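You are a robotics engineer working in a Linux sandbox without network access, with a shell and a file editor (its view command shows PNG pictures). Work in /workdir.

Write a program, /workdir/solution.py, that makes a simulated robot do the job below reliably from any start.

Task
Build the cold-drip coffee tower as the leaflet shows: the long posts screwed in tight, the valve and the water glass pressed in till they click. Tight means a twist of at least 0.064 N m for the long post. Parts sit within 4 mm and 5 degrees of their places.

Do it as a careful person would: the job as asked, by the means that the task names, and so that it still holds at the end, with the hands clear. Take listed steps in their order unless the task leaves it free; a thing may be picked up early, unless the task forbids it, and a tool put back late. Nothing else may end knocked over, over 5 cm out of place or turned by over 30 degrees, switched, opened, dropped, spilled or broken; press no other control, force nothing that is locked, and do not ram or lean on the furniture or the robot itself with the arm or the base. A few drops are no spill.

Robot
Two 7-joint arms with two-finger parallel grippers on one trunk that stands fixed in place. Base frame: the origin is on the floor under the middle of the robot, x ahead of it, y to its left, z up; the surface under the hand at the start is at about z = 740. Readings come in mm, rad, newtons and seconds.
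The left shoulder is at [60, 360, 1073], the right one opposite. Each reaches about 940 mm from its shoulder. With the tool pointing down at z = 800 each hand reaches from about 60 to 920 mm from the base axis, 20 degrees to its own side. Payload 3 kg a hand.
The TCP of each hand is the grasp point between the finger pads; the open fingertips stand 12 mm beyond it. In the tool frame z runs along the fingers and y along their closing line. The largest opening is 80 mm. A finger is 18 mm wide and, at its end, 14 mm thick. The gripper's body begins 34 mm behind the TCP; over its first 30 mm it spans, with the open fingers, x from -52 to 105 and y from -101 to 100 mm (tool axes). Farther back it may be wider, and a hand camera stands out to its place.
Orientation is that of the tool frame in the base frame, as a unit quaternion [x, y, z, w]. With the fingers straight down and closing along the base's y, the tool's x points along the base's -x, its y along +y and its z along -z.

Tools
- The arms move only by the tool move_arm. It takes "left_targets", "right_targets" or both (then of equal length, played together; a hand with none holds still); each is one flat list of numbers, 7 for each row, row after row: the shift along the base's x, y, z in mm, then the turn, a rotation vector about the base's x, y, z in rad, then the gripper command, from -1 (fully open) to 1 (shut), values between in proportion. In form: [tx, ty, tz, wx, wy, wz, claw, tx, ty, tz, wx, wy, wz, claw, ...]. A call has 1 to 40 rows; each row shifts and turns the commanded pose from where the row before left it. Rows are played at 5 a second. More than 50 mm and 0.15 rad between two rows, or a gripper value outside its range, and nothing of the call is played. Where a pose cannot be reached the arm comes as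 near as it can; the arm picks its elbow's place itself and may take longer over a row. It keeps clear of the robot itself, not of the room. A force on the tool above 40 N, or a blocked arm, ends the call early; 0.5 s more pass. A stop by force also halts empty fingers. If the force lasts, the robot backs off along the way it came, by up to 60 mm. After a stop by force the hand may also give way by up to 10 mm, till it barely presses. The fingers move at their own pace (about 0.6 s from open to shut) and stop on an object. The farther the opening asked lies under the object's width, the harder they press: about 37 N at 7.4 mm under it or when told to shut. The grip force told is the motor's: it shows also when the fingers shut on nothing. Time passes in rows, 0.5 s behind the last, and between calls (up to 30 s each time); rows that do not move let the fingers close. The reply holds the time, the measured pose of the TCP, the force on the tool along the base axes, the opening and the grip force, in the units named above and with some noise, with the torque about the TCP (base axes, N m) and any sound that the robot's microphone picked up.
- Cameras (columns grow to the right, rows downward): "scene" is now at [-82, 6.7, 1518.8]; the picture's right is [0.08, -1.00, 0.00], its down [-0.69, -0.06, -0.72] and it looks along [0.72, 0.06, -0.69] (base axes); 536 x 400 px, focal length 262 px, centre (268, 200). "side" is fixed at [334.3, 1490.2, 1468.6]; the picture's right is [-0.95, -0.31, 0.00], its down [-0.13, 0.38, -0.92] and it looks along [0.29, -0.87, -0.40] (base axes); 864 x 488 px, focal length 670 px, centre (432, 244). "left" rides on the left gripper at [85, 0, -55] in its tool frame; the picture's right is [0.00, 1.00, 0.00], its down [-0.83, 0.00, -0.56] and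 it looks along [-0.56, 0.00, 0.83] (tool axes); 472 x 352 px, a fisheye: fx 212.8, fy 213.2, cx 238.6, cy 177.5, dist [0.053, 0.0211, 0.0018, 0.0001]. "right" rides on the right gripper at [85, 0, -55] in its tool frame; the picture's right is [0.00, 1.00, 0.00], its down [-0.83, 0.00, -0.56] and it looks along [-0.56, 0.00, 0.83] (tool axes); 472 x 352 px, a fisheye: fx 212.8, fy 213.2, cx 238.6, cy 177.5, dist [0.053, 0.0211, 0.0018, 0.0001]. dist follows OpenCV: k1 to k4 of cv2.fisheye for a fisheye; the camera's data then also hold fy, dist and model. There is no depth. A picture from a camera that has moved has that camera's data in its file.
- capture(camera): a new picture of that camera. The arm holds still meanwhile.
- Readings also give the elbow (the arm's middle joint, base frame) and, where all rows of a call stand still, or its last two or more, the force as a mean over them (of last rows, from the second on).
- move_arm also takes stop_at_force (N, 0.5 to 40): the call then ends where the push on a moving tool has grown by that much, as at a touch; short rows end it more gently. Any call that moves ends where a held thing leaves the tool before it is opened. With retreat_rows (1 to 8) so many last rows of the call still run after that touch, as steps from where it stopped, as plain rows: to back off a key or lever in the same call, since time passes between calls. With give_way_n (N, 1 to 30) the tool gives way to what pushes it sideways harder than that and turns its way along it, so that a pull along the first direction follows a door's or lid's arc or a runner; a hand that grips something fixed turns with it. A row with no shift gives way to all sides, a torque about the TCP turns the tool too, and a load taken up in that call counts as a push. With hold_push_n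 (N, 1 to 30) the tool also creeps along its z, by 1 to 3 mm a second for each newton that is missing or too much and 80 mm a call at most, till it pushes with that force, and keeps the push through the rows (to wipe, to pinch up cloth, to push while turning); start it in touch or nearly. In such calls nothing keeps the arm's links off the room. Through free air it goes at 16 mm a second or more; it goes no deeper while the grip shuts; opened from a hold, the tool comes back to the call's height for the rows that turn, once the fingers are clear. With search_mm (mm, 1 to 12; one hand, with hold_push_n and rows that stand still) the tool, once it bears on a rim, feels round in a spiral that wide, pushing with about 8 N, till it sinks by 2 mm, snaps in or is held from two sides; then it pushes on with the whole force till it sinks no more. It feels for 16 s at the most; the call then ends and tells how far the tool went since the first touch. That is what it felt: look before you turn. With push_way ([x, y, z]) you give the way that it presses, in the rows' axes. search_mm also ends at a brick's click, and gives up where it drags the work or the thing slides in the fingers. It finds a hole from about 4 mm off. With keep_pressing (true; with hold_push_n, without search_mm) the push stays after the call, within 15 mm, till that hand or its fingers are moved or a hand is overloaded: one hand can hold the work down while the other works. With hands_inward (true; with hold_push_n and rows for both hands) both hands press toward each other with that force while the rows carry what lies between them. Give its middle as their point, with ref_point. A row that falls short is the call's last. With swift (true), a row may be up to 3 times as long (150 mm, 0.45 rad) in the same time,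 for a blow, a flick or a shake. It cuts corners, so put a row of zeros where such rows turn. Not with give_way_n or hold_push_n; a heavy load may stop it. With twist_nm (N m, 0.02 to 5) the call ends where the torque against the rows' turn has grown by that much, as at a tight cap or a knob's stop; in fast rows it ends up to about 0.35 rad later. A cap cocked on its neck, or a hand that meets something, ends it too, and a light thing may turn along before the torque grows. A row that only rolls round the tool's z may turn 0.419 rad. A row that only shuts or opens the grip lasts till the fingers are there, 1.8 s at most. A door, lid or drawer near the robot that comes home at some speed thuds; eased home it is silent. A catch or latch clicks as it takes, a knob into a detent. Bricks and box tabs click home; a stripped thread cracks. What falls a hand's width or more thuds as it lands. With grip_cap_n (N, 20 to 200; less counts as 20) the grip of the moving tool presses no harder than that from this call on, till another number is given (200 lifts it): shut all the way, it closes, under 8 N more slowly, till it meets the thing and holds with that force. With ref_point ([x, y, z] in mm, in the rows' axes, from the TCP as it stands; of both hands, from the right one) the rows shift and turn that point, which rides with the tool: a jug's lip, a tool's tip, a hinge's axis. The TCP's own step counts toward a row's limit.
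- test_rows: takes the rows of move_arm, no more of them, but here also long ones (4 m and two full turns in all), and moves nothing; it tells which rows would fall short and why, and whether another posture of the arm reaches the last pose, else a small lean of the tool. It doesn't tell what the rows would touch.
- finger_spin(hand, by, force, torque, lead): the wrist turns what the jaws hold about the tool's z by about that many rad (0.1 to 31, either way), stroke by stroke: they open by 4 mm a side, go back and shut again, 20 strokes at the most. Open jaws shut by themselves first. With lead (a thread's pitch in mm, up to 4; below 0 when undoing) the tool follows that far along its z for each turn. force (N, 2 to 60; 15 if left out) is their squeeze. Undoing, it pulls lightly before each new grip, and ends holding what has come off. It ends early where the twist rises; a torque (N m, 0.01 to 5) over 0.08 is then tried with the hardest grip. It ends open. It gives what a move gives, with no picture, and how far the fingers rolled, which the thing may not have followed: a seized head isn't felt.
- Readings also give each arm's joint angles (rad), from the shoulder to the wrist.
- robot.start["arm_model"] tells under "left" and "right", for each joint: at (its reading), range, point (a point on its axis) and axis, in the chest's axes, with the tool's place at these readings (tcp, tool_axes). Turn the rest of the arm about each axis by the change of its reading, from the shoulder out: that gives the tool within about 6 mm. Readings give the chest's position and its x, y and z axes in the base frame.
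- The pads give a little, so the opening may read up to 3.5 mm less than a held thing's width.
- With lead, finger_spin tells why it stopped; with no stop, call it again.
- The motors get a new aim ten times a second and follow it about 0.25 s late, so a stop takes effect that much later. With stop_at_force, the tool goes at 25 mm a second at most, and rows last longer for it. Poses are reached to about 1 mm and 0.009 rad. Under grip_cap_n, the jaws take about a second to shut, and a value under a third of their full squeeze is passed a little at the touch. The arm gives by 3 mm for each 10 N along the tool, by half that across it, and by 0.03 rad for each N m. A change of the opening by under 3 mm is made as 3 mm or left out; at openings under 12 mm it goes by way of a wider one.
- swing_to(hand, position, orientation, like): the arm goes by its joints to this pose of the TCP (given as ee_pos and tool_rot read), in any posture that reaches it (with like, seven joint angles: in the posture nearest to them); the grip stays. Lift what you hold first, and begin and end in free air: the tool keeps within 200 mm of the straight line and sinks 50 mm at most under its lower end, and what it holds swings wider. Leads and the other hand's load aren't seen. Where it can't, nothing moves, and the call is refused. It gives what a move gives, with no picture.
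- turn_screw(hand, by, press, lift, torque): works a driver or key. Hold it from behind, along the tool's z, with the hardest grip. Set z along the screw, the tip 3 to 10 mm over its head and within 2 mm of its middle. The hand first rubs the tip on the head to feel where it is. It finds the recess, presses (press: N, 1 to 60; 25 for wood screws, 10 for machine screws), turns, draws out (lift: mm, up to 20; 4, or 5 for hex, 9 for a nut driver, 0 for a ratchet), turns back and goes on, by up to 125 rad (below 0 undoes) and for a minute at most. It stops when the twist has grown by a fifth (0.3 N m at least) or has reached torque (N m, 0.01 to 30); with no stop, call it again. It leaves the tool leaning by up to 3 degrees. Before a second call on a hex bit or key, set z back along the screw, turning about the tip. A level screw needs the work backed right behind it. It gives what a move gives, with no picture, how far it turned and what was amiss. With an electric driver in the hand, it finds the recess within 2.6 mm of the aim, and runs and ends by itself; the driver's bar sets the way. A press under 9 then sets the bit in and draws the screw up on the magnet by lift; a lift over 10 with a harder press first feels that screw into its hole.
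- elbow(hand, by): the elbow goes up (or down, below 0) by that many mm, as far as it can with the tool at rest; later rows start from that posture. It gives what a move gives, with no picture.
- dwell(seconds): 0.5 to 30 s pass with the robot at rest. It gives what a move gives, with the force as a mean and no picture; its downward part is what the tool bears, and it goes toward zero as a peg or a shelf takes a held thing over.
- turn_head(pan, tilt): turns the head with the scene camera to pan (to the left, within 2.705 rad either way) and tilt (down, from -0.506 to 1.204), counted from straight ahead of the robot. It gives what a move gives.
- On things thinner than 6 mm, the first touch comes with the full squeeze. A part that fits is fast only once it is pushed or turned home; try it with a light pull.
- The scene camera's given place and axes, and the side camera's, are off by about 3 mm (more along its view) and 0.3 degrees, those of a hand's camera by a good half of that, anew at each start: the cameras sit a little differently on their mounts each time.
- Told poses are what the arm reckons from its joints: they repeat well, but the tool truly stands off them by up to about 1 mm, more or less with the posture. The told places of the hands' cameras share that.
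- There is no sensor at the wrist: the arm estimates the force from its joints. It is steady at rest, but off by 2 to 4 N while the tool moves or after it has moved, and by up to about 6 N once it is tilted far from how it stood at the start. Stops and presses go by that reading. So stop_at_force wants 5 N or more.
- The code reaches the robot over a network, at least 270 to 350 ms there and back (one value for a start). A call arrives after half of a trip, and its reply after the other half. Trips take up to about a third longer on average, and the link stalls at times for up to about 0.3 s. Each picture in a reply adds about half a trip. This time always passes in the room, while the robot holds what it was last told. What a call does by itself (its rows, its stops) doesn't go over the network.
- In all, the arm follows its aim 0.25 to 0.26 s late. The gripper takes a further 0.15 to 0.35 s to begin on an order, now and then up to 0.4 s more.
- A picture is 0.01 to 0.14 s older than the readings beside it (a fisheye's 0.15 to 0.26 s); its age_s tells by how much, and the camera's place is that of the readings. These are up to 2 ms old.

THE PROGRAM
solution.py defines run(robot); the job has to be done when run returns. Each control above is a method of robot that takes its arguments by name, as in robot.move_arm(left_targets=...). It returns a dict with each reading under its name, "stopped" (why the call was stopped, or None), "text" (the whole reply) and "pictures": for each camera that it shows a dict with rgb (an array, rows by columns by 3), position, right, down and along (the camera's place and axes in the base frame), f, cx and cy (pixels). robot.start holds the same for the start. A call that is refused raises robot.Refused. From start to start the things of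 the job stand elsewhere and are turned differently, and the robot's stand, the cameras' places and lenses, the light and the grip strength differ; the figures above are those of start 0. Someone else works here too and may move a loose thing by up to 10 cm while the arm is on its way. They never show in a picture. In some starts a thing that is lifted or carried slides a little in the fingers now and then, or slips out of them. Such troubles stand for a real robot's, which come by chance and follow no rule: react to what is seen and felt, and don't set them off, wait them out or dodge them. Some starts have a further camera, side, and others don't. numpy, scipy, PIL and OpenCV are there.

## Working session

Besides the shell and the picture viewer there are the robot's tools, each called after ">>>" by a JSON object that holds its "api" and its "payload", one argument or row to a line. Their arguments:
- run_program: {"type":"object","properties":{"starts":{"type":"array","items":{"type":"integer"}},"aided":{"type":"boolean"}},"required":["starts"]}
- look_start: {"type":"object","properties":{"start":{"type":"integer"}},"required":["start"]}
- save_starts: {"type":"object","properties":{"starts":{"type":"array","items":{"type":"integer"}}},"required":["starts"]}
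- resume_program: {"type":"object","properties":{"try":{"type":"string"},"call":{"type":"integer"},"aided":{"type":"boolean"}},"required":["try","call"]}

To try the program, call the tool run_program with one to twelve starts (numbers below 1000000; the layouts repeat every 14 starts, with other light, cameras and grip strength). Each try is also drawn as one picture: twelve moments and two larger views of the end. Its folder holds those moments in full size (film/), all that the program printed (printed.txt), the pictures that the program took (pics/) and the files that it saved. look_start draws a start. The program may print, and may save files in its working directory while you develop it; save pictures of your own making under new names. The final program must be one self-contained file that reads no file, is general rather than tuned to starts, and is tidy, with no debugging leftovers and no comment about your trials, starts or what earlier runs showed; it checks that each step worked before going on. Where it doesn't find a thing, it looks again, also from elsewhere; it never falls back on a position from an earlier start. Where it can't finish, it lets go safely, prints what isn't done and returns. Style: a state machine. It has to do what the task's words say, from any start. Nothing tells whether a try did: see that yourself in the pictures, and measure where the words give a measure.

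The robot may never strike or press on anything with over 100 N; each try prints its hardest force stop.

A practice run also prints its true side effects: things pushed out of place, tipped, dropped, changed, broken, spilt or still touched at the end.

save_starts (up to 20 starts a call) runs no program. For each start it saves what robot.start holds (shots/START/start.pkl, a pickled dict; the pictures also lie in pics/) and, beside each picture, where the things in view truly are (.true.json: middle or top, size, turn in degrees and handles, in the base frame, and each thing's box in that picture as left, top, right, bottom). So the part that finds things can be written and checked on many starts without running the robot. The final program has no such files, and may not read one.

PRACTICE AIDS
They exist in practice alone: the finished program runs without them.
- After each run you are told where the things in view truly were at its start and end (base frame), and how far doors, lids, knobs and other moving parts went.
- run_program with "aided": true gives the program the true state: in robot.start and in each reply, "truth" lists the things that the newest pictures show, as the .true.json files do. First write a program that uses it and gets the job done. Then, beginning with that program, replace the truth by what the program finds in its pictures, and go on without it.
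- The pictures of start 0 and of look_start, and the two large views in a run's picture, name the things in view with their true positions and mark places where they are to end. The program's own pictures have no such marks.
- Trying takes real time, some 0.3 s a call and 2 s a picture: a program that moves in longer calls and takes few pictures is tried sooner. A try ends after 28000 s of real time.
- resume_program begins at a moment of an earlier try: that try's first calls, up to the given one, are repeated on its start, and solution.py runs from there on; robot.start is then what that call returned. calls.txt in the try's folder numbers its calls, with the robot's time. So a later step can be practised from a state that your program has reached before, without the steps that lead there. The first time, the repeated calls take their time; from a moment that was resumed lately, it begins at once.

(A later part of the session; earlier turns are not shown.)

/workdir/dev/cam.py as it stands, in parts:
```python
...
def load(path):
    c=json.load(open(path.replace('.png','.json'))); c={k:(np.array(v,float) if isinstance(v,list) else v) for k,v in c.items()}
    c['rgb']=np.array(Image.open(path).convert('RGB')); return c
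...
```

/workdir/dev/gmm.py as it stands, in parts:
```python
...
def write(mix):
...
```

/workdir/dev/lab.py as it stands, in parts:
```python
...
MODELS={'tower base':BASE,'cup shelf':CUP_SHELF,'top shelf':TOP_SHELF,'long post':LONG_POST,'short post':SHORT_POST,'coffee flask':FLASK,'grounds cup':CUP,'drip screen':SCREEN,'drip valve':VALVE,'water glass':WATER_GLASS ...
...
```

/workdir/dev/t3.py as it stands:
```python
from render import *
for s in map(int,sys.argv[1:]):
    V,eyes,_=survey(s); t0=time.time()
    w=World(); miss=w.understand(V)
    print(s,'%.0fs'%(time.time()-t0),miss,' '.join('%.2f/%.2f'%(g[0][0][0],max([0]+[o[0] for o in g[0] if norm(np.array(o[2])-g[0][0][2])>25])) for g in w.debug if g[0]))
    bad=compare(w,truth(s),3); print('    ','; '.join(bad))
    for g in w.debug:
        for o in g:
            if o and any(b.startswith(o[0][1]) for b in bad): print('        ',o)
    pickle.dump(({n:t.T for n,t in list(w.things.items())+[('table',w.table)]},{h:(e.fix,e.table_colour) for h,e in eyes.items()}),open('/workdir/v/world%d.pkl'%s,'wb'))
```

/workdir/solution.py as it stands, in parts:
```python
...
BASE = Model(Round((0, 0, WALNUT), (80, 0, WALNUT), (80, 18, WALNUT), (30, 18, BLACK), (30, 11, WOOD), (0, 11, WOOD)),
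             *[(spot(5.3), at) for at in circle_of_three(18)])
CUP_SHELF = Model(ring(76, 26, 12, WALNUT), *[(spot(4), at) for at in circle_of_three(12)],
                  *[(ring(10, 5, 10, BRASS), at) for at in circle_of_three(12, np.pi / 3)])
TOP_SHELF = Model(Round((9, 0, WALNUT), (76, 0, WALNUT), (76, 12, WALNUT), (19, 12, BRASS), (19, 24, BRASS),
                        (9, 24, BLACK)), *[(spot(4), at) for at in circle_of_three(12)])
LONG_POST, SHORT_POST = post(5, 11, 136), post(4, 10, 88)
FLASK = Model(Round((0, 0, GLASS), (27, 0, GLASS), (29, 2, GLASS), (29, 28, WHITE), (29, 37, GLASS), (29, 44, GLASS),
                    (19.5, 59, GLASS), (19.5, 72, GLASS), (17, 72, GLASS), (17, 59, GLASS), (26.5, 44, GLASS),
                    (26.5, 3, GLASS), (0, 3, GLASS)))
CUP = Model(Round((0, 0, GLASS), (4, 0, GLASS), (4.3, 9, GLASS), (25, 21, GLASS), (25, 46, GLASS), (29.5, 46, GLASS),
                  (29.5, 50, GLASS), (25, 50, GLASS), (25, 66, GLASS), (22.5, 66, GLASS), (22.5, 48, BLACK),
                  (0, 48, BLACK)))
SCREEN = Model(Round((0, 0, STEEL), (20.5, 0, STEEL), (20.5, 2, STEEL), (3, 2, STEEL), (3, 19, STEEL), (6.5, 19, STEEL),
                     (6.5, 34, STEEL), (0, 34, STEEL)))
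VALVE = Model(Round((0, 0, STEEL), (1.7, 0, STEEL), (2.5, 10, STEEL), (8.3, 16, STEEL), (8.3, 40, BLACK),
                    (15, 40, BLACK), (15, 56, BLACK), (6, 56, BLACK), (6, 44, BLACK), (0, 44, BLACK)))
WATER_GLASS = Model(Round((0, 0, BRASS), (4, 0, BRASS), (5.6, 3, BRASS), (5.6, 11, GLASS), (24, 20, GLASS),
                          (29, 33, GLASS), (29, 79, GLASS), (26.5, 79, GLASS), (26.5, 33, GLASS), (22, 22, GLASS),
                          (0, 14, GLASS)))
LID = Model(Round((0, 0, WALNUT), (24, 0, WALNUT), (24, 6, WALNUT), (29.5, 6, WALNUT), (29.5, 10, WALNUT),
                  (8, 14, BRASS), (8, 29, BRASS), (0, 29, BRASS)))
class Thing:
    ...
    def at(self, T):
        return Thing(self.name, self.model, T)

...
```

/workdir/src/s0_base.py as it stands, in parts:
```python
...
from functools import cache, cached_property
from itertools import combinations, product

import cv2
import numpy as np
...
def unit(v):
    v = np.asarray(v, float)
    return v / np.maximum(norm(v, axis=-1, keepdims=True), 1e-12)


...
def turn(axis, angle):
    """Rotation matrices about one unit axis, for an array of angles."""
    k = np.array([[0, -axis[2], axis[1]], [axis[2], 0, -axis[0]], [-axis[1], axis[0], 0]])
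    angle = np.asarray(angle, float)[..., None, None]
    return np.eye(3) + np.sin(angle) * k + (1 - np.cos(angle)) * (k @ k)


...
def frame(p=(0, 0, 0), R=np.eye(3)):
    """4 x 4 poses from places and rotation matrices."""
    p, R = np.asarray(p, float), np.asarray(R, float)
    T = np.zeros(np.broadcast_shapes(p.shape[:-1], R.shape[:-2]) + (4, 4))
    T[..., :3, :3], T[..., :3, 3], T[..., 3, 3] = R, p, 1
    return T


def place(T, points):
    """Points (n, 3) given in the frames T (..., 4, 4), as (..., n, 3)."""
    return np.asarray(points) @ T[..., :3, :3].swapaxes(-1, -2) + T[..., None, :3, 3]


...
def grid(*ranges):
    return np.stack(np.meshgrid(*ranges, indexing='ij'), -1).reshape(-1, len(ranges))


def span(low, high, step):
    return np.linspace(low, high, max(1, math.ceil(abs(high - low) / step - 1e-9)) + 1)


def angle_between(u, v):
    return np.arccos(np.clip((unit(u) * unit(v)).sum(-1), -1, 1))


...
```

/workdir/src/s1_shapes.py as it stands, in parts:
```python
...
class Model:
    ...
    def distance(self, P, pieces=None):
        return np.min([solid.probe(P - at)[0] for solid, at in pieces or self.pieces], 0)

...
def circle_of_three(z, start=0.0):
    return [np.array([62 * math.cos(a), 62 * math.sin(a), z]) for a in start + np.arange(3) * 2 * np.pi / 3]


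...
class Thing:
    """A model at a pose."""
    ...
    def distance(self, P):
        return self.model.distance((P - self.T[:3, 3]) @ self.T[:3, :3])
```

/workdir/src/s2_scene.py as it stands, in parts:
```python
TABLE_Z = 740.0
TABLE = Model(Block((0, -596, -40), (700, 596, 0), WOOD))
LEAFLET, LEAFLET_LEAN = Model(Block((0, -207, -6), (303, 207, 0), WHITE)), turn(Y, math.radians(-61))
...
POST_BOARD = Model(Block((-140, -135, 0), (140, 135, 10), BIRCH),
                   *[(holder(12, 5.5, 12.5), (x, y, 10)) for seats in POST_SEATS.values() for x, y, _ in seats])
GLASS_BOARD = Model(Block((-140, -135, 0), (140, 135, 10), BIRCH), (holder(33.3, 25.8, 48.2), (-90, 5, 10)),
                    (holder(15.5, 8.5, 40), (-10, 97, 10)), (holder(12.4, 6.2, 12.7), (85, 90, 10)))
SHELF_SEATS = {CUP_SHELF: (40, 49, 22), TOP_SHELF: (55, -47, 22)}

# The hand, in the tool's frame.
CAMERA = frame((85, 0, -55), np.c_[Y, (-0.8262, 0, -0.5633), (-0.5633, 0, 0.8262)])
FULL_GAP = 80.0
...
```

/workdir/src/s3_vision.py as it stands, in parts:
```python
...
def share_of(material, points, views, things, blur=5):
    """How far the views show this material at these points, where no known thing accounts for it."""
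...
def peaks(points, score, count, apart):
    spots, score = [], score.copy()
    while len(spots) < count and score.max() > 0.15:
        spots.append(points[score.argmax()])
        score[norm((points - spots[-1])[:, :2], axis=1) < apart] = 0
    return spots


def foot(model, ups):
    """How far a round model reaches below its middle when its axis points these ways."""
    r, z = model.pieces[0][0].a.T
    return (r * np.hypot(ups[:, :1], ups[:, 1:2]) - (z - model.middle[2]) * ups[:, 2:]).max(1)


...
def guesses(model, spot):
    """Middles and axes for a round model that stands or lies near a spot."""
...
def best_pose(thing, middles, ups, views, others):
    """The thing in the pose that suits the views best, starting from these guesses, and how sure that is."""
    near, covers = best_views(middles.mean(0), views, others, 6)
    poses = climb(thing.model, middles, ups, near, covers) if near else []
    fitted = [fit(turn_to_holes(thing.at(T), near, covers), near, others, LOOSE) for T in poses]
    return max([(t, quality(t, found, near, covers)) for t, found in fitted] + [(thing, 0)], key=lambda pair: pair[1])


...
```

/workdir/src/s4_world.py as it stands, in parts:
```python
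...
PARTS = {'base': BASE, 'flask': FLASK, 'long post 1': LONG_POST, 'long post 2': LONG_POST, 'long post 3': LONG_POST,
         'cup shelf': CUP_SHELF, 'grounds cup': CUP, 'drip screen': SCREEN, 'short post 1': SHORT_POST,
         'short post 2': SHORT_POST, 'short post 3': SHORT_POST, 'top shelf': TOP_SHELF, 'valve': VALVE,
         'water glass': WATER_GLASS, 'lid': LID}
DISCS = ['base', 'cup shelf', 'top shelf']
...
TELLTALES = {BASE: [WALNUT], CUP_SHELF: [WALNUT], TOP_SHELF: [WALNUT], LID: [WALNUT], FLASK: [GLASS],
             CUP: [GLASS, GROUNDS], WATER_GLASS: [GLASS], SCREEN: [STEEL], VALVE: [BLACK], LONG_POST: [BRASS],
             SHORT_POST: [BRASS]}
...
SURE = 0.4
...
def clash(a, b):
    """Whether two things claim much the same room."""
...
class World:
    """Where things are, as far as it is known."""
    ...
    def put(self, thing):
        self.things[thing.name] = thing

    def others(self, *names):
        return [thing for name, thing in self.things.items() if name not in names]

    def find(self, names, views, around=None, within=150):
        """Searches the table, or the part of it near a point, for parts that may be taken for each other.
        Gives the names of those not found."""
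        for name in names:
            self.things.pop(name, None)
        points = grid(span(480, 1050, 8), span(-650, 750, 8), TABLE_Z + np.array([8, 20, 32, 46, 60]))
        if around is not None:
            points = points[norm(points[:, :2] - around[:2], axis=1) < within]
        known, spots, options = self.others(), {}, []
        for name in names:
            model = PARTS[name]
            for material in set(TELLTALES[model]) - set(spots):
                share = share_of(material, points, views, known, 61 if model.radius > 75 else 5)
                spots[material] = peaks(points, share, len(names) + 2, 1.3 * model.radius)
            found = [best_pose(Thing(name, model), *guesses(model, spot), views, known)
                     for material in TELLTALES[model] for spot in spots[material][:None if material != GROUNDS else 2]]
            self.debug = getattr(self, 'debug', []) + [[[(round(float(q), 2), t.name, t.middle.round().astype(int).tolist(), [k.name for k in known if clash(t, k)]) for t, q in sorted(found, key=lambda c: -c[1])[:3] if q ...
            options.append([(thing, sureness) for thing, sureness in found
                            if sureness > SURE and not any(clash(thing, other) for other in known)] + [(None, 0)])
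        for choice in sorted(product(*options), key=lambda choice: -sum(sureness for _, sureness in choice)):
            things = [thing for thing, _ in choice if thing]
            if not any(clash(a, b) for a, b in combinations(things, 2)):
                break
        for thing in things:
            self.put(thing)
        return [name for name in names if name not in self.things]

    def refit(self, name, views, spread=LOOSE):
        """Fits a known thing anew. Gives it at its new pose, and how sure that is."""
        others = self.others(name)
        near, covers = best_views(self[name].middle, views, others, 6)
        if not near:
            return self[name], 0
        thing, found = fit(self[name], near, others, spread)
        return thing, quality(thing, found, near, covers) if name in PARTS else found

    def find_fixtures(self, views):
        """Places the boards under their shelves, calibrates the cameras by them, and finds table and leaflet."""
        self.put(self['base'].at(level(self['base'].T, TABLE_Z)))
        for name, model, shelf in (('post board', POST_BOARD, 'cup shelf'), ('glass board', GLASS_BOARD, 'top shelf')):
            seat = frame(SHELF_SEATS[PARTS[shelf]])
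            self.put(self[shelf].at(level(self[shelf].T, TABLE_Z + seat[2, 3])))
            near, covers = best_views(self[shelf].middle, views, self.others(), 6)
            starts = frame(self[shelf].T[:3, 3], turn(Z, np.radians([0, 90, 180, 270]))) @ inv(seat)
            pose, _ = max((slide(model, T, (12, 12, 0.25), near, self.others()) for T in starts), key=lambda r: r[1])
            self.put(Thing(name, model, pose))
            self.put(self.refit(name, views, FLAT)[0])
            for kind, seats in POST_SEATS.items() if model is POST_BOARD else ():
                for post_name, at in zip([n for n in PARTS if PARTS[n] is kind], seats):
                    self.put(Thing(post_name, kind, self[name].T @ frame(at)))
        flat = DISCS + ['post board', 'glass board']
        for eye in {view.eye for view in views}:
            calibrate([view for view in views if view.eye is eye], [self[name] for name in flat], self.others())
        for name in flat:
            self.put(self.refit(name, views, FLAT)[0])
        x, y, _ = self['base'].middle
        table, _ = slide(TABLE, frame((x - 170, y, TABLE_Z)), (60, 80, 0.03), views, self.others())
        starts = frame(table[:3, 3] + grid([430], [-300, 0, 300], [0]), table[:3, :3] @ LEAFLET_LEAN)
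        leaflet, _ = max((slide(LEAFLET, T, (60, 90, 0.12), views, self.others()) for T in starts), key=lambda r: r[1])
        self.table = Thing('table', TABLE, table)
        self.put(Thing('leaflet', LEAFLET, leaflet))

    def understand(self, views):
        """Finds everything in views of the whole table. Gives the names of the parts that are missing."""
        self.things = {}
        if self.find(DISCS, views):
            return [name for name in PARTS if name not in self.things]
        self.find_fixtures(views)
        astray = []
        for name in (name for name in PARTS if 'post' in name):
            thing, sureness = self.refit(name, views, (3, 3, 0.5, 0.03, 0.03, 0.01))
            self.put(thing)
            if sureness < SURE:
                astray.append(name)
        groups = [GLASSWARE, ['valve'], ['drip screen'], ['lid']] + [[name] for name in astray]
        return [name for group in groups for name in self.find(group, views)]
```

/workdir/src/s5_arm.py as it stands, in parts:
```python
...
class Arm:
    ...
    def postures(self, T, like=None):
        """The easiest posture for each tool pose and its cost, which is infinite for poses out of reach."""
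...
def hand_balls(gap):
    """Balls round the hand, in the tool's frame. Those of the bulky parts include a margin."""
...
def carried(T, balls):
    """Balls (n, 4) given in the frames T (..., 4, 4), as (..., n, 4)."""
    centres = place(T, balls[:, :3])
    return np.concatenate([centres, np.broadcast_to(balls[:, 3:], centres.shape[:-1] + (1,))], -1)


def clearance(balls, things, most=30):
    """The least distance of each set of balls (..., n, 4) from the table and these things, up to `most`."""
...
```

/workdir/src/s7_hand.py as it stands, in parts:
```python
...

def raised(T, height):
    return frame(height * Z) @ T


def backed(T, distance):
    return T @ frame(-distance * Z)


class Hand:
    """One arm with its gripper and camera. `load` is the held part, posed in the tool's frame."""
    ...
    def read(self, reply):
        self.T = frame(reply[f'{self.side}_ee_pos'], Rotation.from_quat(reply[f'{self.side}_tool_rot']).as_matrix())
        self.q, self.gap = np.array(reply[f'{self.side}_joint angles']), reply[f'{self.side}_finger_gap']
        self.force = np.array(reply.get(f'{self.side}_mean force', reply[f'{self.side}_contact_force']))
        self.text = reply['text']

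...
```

```bash
cd /workdir; python3 - <<'EOF'
f='/workdir/src/s4_world.py'; t=open(f).read()
a=t.index("    def find(self"); b=t.index("    def refit(")
t=t[:a]+'''    def find(self, names, views, plausible=lambda thing: True):
        """Searches the table for parts that may be taken for each other. Gives the names of those not found."""
        for name in names:
            self.things.pop(name, None)
        points = grid(span(480, 1050, 8), span(-650, 750, 8), TABLE_Z + np.array([8, 20, 32, 46, 60]))
        known, size, spots = self.others(), PARTS[names[0]].radius, {}
        for material in {material for name in names for material in TELLTALES[PARTS[name]]}:
            spots[material] = peaks(points, share_of(material, points, views, known, 61 if size > 75 else 5), 10, 1.3 * size)
        options = {name: [(None, 0)] for name in names}
        for batch in (slice(len(names) + 1), slice(len(names) + 1, None)):
            for name in names:
                for spot in (spot for material in TELLTALES[PARTS[name]] for spot in spots[material][batch]):
                    thing, sureness = best_pose(Thing(name, PARTS[name]), *guesses(PARTS[name], spot), views, known)
                    if sureness > SURE and plausible(thing) and not any(clash(thing, other) for other in known):
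                        options[name].append((thing, sureness))
            for choice in sorted(product(*options.values()), key=lambda choice: -sum(sureness for _, sureness in choice)):
                things = [thing for thing, _ in choice if thing]
                if not any(clash(a, b) for a, b in combinations(things, 2)):
                    break
            if min(sureness for _, sureness in choice) > SURE + 0.12:
                break
        for thing in things:
            self.put(thing)
        self.debug = getattr(self, 'debug', []) + [[[(round(float(q), 2), t.name, t.middle.round().astype(int).tolist()) for t, q in sorted(o[1:], key=lambda c: -c[1])[:3]]] for o in options.values()]  # DEBUG
        return [name for name in names if name not in self.things]

'''+t[b:]
t=t.replace("        if self.find(DISCS, views):","        if self.find(DISCS, views, lambda disc: abs(disc.T[2, 3] - TABLE_Z - SHELF_SEATS.get(disc.model, 0 * Z)[2]) < 8):")
open(f,'w').write(t)
EOF
cat > src/s6_plan.py <<'EOF'
# ----------------------------------------------------------------------------------------------- planning

DOWN = np.diag([-1.0, 1, -1])
PAD = np.array([[-9, -5], [9, 12]])
# Where a part may be held: a stretch of its axis, its width there, and how far off the axis the grip's middle is.
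BANDS = {BASE: [(11, 18, 51.2, 54.4)], CUP_SHELF: [(0, 11, 51.3, 50.1)], TOP_SHELF: [(11, 24, 38, 0)],
         FLASK: [(59, 72, 39.6, 0), (4, 44, 58, 0)], CUP: [(50, 66, 50, 0), (21, 46, 50, 0)],
         SCREEN: [(19, 34, 13, 0)], VALVE: [(40, 56, 29.6, 0), (16, 40, 16.6, 0)], WATER_GLASS: [(33, 79, 58, 0)],
         LID: [(14, 29, 16, 0), (6, 12, 58.8, 0)], LONG_POST: [(40, 122, 14.4, 0)], SHORT_POST: [(20, 74, 14.4, 0)]}
# The slants (degrees) at which a part rests on a flat top.
RESTS = {CUP: [80], VALVE: [75], WATER_GLASS: [90], LONG_POST: [90], SHORT_POST: [90], FLASK: [0, 90]}
PLAY = 8


class Grips(NamedTuple):
    """Ways to hold a part: tool poses in its frame, the widths held and their costs."""
    T: np.ndarray
    width: np.ndarray
    cost: np.ndarray

    def only(self, chosen):
        return Grips(*(field[chosen] for field in self))


class Hold(NamedTuple):
    """A hand at a part: the tool's pose, the part's pose and the width held."""
    cost: float
    hand: object = None
    tool: np.ndarray = None
    part: np.ndarray = None
    width: float = 0.0


def symmetries(model):
    count = 3 if len(model.pieces) > 1 else 24
    return frame(R=turn(Z, np.arange(count) * 2 * np.pi / count))


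@cache
def grips_of(model):
    found = []
    for low, high, width, aside in BANDS[model]:
        around = span(0, 2 * np.pi / 3, 0.27)[:-1] if len(model.pieces) > 1 else [0]
        slants = np.radians([0] if aside else np.arange(-180, 180, 15))
        heights = span(low + 2, high + 3, max(3, (high - low) / 8))
        height, slant, shallow, side, spin_z = grid(heights, slants, [0, 4, 7], sorted({-aside, aside}), around).T
        T = frame(np.c_[shallow * np.sign(slant), side, height], turn(Y, slant) @ DOWN) @ frame(-PAD[:, 1].mean() * Z)
        axis = place(inv(T), grid([-1.5, 1.5], [0], np.arange(low + 0.25, high, 0.5)))[..., ::2]
        touch = ((axis > PAD[0]) & (axis < PAD[1])).all(-1).reshape(len(T), 2, -1).sum(-1).min(-1) / 2
        good = (touch > min(7.5, high - low - 2.5)) & ((shallow == 0) | (np.abs(np.sin(slant)) > 0.4))
        for gap, back, least in [(width + 1, 0, -0.6)] + [(width + PLAY, back, 1.5) for back in range(0, 61, 10)]:
            balls = carried(backed(T[good], back), hand_balls(round(gap, 1)))
            good[good] = (model.distance(balls[..., :3]) - balls[..., 3]).min(1) > least
        lever = np.abs((height - model.middle[2]) * np.sin(slant))
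        cost = np.maximum(15 - touch, 0) / 6 + shallow / 10 + lever / 100
        found.append(Grips(frame(R=turn(Z, spin_z)) @ T, np.full(len(T), width), cost).only(good))
    return Grips(*map(np.concatenate, zip(*found)))


def raised(T, height):
    return frame(height * Z) @ T


def backed(T, distance):
    return T @ frame(-distance * Z)


def rate_holds(hands, thing, grips, things):
    """For each hand and grip: the cost of that hold on the thing where it is, and the best of the poses
    that leave the thing looking the same."""
    parts = thing.T @ symmetries(thing.model)
    T = parts[:, None] @ grips.T
    slant = angle_between(T[..., :3, 2], -Z)
    cost = np.where(slant < (1.85 if thing.top > TABLE_Z + 150 else 1.25), 1.1 * slant ** 2, np.inf)
    things = [other for other in things if norm(other.middle - thing.middle) < other.model.radius + 400]
    for width, (back, up, weight) in product(np.unique(grips.width), [(0, 0, 3), (20, 0, 1), (50, 0, 1), (80, 0, 1), (0, 30, 1)]):
        live = (cost < np.inf) & (grips.width == width)
        room = clearance(carried(raised(backed(T[live], back), up), hand_balls(round(width + PLAY, 1))), things, 7)
        cost[live] += np.where(room > 0.7, weight * (1 - room / 7) ** 2, np.inf)
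    live, costs = cost < np.inf, np.tile(cost, (len(hands), 1, 1))
    for hand, own in zip(hands, costs):
        q, strain = hand.arm.postures(T[live])
        near = strain < np.inf
        for pose in (backed(T[live][near], 70), raised(T[live][near], 40)):
            strain[near] += 0.3 * hand.arm.postures(pose)[1]
        near = strain < np.inf
        strain[near] += np.where(clearance(hand.arm.balls(q[near]), things) > 0, 0, np.inf)
        own[live] += strain
    return costs.min(1), parts[costs.argmin(1)]


def best_hold(hands, grips, cost, parts):
    """The cheapest of the holds that `rate_holds` has rated."""
    if not cost.size or cost.min() == np.inf:
        return Hold(np.inf)
    hand, grip = np.unravel_index(cost.argmin(), cost.shape)
    return Hold(cost.min(), hands[hand], parts[hand, grip] @ grips.T[grip], parts[hand, grip], grips.width[grip])


def resting_places(world, thing, things, hands):
    """The thing laid down in various ways on a few free spots of the table and the boards."""
    radius, spots = thing.model.radius, []
    rim = grid([0, 0.5, 1], span(0, 2 * np.pi, 0.4))
    disc = np.c_[rim[:, :1] * (radius + 6) * np.c_[np.cos(rim[:, 1]), np.sin(rim[:, 1])], np.tile([11, 0], (len(rim), 1))]
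    air = np.r_[disc * [0, 0, 0, 0] + [0, 0, 90, 45], disc / (radius + 6) * 80 * [1, 1, 0, 0] + [0, 0, 75, 10]]
    for floor, edge in ((world.table, 35), (world['post board'], 5), (world['glass board'], 5)):
        top = floor.model.pieces[0][0]
        inner = [span(low + radius + edge, high - radius - edge, 15) for low, high in zip(top.low[:2], top.high[:2])]
        points = place(floor.T, grid(*inner, top.high[2:]))
        reach = np.min([norm((points - hand.arm.shoulder)[:, :2], axis=1) for hand in hands], 0)
        points, reach = points[reach < 760], reach[reach < 760]
        free = clearance(carried(frame(points), disc), things) > 8
        openness = clearance(carried(frame(points[free]), air), things, 40)
        score = openness / 10 - np.maximum(reach[free] - 620, 0) / 60 - norm(points[free] - thing.middle, axis=1) / 200
        spots.append(np.c_[points[free], score])
    spots, places = np.concatenate(spots), []
    for spot in peaks(spots[:, :3], spots[:, 3] + 100, 4, 100) if len(spots) else []:
        for slant in np.radians(RESTS.get(thing.model, [0])):
            for R in turn(Z, np.arange(8 if slant else 1) * np.pi / 4) @ turn(Y, slant):
                middle = spot + Z * foot(thing.model, R[None, :, 2])
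                places.append(thing.at(frame(middle - R @ thing.model.middle, R)))
    return places


def plan(world, hands, thing, seat, now, later=None, direct=True):
    """How to pick the thing up and where to put it: in its seat, or down somewhere on the way there.
    `now` are the things round about, and `later` those that will be when it goes into its seat."""
    later = now if later is None else later
    grips = grips_of(thing.model)
    start, parts = rate_holds(hands, thing, grips, now)
    end = rate_holds(hands, seat, grips, later)[0] + grips.cost
    best, target = best_hold(hands, grips, start + end + (0 if direct else np.inf), parts), seat
    if best.cost > 7 and start.min() < np.inf and end.min() < np.inf:
        first, second = (start < np.inf).any(0), (end < np.inf).any(0)
        ever = list({id(other): other for other in now + later}.values())
        for stop in resting_places(world, thing, ever, hands):
            again = (rate_holds(hands, stop, grips.only(second), later)[0] + end[:, second]).min()
            if 3 + again + start.min() < best.cost:
                down = rate_holds(hands, stop, grips.only(first), now)[0] + grips.cost[first]
                hold = best_hold(hands, grips.only(first), 3 + again + start[:, first] + down, parts[:, first])
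                if hold.cost < best.cost:
                    best, target = hold, stop
    return best, target


def plan_setting(hand, target, things):
    """The best hold with which the hand can set its load down as the target lies."""
    grips = Grips(inv(hand.load.T)[None], np.array([round(hand.gap) + 1.0]), np.zeros(1))
    return best_hold([hand], grips, *rate_holds([hand], target, grips, things))


EOF
python3 - <<'EOF'
f='/workdir/src/s7_hand.py'; t=open(f).read()
t=t.replace('''def raised(T, height):
    return frame(height * Z) @ T


def backed(T, distance):
    return T @ frame(-distance * Z)


''','')
open(f,'w').write(t)
f='/workdir/src/s0_base.py'; t=open(f).read()
t=t.replace("from itertools import combinations, product\n","from itertools import combinations, product\nfrom typing import NamedTuple\n"); open(f,'w').write(t)
f='/workdir/src/s2_scene.py'; t=open(f).read()
t=t.replace("\n# The hand, in","""
# The leaflet's steps after the base: each part's seat in the frame of the base.
SEATS = {'flask': frame(11.2 * Z),
         **{f'long post {k + 1}': frame(at) for k, at in enumerate(circle_of_three(6.9))},
         'cup shelf': frame(129.5 * Z), 'grounds cup': frame(94.6 * Z), 'drip screen': frame(143.8 * Z),
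         **{f'short post {k + 1}': frame(at) for k, at in enumerate(circle_of_three(141.3, np.pi / 3))},
         'top shelf': frame(215.9 * Z, turn(Z, np.pi / 3)), 'valve': frame(200 * Z), 'water glass': frame(244.9 * Z),
         'lid': frame(317.2 * Z)}

# The hand, in""")
open(f,'w').write(t)
EOF
cd dev; ./par.sh t3.py "7 10" "2 11" | grep -v '^ *$'
cat >> render.py <<'EOF'
class FakeRobot:
    def __init__(s,start): s.start=start
def saved_world(s):
    P,E=pickle.load(open('/workdir/v/world%d.pkl'%s,'rb')); w=World(); M=dict(PARTS,**{'post board':POST_BOARD,'glass board':GLASS_BOARD,'leaflet':LEAFLET})
    for n,T in P.items():
        if n=='table': w.table=Thing(n,TABLE,T)
        else: w.put(Thing(n,M[n],T))
    r=FakeRobot(pickle.load(open('/workdir/shots/%d/start.pkl'%s,'rb')))
    return w,[Hand(r,h) for h in('left','right')]
def describe(h):
    if h.cost==np.inf: return 'NONE'
    G=inv(h.part)@h.tool
    return '%s c%.1f tilt%.0f phi%.0f h%.0f'%(h.hand.side[0],h.cost,np.degrees(angle_between(h.tool[:3,2],-Z)),np.degrees(np.arctan2(G[2,0],-G[2,2])),(G@[0,0,3.5,1])[2])
EOF
cat > t4.py <<'EOF'
from render import *
for s in map(int,sys.argv[1:]):
    w,hands=saved_world(s); t0=time.time(); out=[]
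    sh=hands[0].arm.shoulder; b=w['base']; far=max(norm((b.T@SEATS['long post %d'%k])[:2,3]-sh[:2]) for k in(1,2,3))
    w.put(b.at(frame(unit((sh-b.middle)*[1,1,0])*max(far-780,0))@b.T)); out.append('far %d'%far)
    for n,S in SEATS.items():
        seat=w[n].at(w['base'].T@S); h,t=plan(w,hands,w[n],seat,w.others(n))
        if not('post' in n and h.cost<4): out.append('%s: %s%s'%(n.split()[-1],describe(h),'' if t is seat else ' VIA %s'%t.middle[:2].round().astype(int)))
        w.put(seat)
    print(s,'%.0fs'%(time.time()-t0),' | '.join(out))
EOF
python3 -c "
from render import *
print({n:len(grips_of(m).T) for n,m in MODELS.items()})"; ./par.sh t4.py "0 1 2 3 4 5 6" "7 8 9 10 11 12 13"
```

```text
7 48s [] 0.45/0.00 0.56/0.49 0.65/0.43 0.70/0.45 0.71/0.49 0.69/0.46 0.65/0.00 0.63/0.00 0.54/0.00
10 38s [] 0.48/0.00 0.50/0.42 0.62/0.00 0.63/0.50 0.63/0.46 0.69/0.44 0.55/0.00 0.61/0.00 0.74/0.00
2 17s ['flask', 'long post 1', 'long post 2', 'long post 3', 'cup shelf', 'grounds cup', 'drip screen', 'short post 1', 'short post 2', 'short post 3', 'valve', 'water glass', 'lid'] 0.53/0.00 0.49/0.46 0.61/0.43
 flask MISSING; long post 1 MISSING; long post 2 MISSING; long post 3 MISSING; cup shelf MISSING; grounds cup MISSING; drip screen MISSING; short post 1 MISSING; short post 2 MISSING; short post 3 MISSING; top shelf [ 0.5 -0.5 -3.8] +1; valve MISSING; water glass MISSING; lid MISSING
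 [(0.49, 'cup shelf', [872, -325, 759]), (0.48, 'cup shelf', [872, -325, 758]), (0.46, 'cup shelf', [773, 51, 754])]
 [(0.61, 'top shelf', [872, -325, 770]), (0.61, 'top shelf', [872, -325, 770]), (0.43, 'top shelf', [773, 57, 751])]
Traceback (most recent call last):
 File "/workdir/dev/t3.py", line 10, in <module>
 pickle.dump(({n:t.T for n,t in list(w.things.items())+[('table',w.table)]},{h:(e.fix,e.table_colour) for h,e in eyes.items()}),open('/workdir/v/world%d.pkl'%s,'wb'))
 ^^^
AttributeError: 'NoneType' object has no attribute 'T'
{'tower base': 0, 'cup shelf': 64, 'top shelf': 32, 'long post': 277, 'short post': 350, 'coffee flask': 287, 'grounds cup': 179, 'drip screen': 200, 'drip valve': 377, 'water glass': 238, 'walnut lid': 231}
0 23s far 750 | flask: l c0.5 tilt18 phi0 h67 | shelf: l c0.7 tilt0 phi0 h5 | cup: l c0.7 tilt0 phi0 h61 | screen: r c1.4 tilt12 phi-15 h32 | shelf: r c1.4 tilt15 phi-15 h24 | valve: NONE | glass: r c3.1 tilt31 phi-45 h61 | lid: l c1.0 tilt15 phi-15 h27
1 20s far 792 | flask: r c0.6 tilt15 phi15 h67 | shelf: l c0.7 tilt0 phi0 h5 | cup: r c0.9 tilt1 phi0 h60 | screen: r c1.4 tilt15 phi-15 h32 | shelf: r c1.4 tilt15 phi-15 h24 | valve: r c4.1 tilt17 phi-60 h56 | glass: r c3.2 tilt35 phi60 h66 | lid: l c1.6 tilt16 phi-30 h29
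2 22s far 827 | flask: l c0.5 tilt17 phi0 h67 | shelf: l c0.7 tilt0 phi-0 h5 | cup: l c2.4 tilt36 phi-45 h66 | screen: r c1.3 tilt2 phi-15 h32 | shelf: r c1.4 tilt15 phi-15 h24 | valve: r c7.5 tilt34 phi105 h45 VIA [ 771 -478] | glass: r c0.9 tilt3 phi-45 h61 | lid: l c1.0 tilt15 phi-15 h27
3 22s far 777 | flask: l c0.5 tilt16 phi0 h67 | shelf: l c0.7 tilt0 phi-0 h5 | cup: r c1.0 tilt15 phi-15 h63 | screen: r c1.4 tilt13 phi-15 h32 | shelf: r c1.4 tilt15 phi-15 h24 | valve: l c6.4 tilt14 phi-90 h48 VIA [662 328] | glass: r c2.0 tilt31 phi60 h66 | lid: l c3.5 tilt29 phi-45 h29
4 27s far 780 | flask: l c0.4 tilt0 phi-0 h67 | shelf: l c0.7 tilt0 phi0 h8 | cup: r c0.5 tilt0 phi-0 h60 | screen: r c1.2 tilt17 phi-0 h32 | shelf: r c1.4 tilt15 phi-15 h24 | valve: l c6.2 tilt5 phi-75 h26 VIA [633 299] | glass: NONE | lid: l c1.6 tilt12 phi-30 h29
5 21s far 777 | flask: r c0.4 tilt0 phi0 h64 | shelf: l c0.7 tilt0 phi0 h8 | cup: r c0.3 tilt0 phi-0 h61 | screen: r c0.7 tilt1 phi0 h32 | shelf: r c0.7 tilt0 phi0 h21 | valve: r c5.4 tilt21 phi-60 h53 | glass: r c1.5 tilt37 phi-45 h72 | lid: l c0.4 tilt1 phi0 h24
6 24s far 791 | flask: l c0.4 tilt0 phi0 h67 | shelf: l c0.7 tilt0 phi-0 h5 | cup: r c1.0 tilt15 phi-15 h63 | screen: r c1.4 tilt14 phi-15 h32 | shelf: r c1.4 tilt15 phi-15 h24 | valve: r c6.3 tilt3 phi-90 h48 VIA [ 619 -427] | glass: r c2.0 tilt31 phi60 h66 | lid: l c0.9 tilt1 phi-15 h27
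7 23s far 778 | flask: l c0.6 tilt17 phi-0 h64 | shelf: l c0.7 tilt0 phi-0 h5 | cup: r c0.9 tilt15 phi-15 h63 | screen: r c1.4 tilt14 phi-15 h32 | shelf: r c1.4 tilt15 phi-15 h24 | valve: l c2.8 tilt46 phi-30 h56 | glass: NONE | lid: l c2.0 tilt26 phi30 h29
8 22s far 824 | flask: r c0.4 tilt0 phi-0 h64 | shelf: l c0.7 tilt0 phi-0 h5 | cup: r c0.3 tilt0 phi0 h60 | screen: r c0.7 tilt3 phi0 h32 | shelf: r c0.7 tilt0 phi0 h21 | valve: l c2.8 tilt31 phi-45 h56 | glass: r c6.1 tilt28 phi90 h51 | lid: l c0.3 tilt0 phi-0 h24
9 19s far 782 | flask: l c0.4 tilt0 phi-0 h67 | shelf: l c0.7 tilt0 phi0 h5 | cup: l c2.5 tilt37 phi-45 h66 | screen: r c1.3 tilt8 phi15 h32 | shelf: r c1.4 tilt15 phi-15 h24 | valve: l c4.0 tilt17 phi-60 h56 | glass: r c5.2 tilt16 phi90 h56 | lid: l c0.3 tilt1 phi-0 h24
10 28s far 754 | flask: r c1.4 tilt30 phi-30 h69 | shelf: l c0.7 tilt0 phi-0 h5 | cup: l c2.5 tilt36 phi-45 h66 | screen: r c0.8 tilt15 phi-0 h32 | shelf: r c0.7 tilt0 phi0 h21 | valve: r c3.7 tilt17 phi-60 h56 | glass: l c8.1 tilt34 phi120 h35 VIA [776 472] | lid: l c0.8 tilt1 phi0 h24
11 22s far 815 | flask: r c0.4 tilt9 phi-0 h67 | shelf: l c0.7 tilt0 phi-0 h5 | cup: r c0.3 tilt0 phi-0 h60 | screen: r c0.7 tilt1 phi0 h32 | shelf: r c0.7 tilt0 phi0 h21 | valve: r c8.2 tilt15 phi-90 h29 VIA [ 723 -505] | glass: r c6.0 tilt22 phi105 h66 | lid: l c1.6 tilt17 phi-30 h29
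12 31s far 814 | flask: r c0.4 tilt0 phi0 h67 | shelf: l c0.7 tilt0 phi-0 h5 | cup: r c0.3 tilt1 phi0 h60 | screen: r c0.9 tilt17 phi0 h32 | shelf: r c1.2 tilt0 phi-0 h21 | valve: NONE | glass: r c6.0 tilt21 phi-105 h40 VIA [ 665 -445] | lid: l c0.3 tilt0 phi-0 h24
13 22s far 828 | flask: l c0.4 tilt0 phi-0 h67 | shelf: l c0.7 tilt0 phi-0 h5 | cup: r c0.9 tilt15 phi-15 h63 | screen: r c1.4 tilt15 phi-15 h32 | shelf: r c1.4 tilt15 phi-15 h24 | valve: r c7.2 tilt25 phi-60 h53 | glass: r c4.4 tilt26 phi75 h51 | lid: l c0.3 tilt1 phi-0 h24
```

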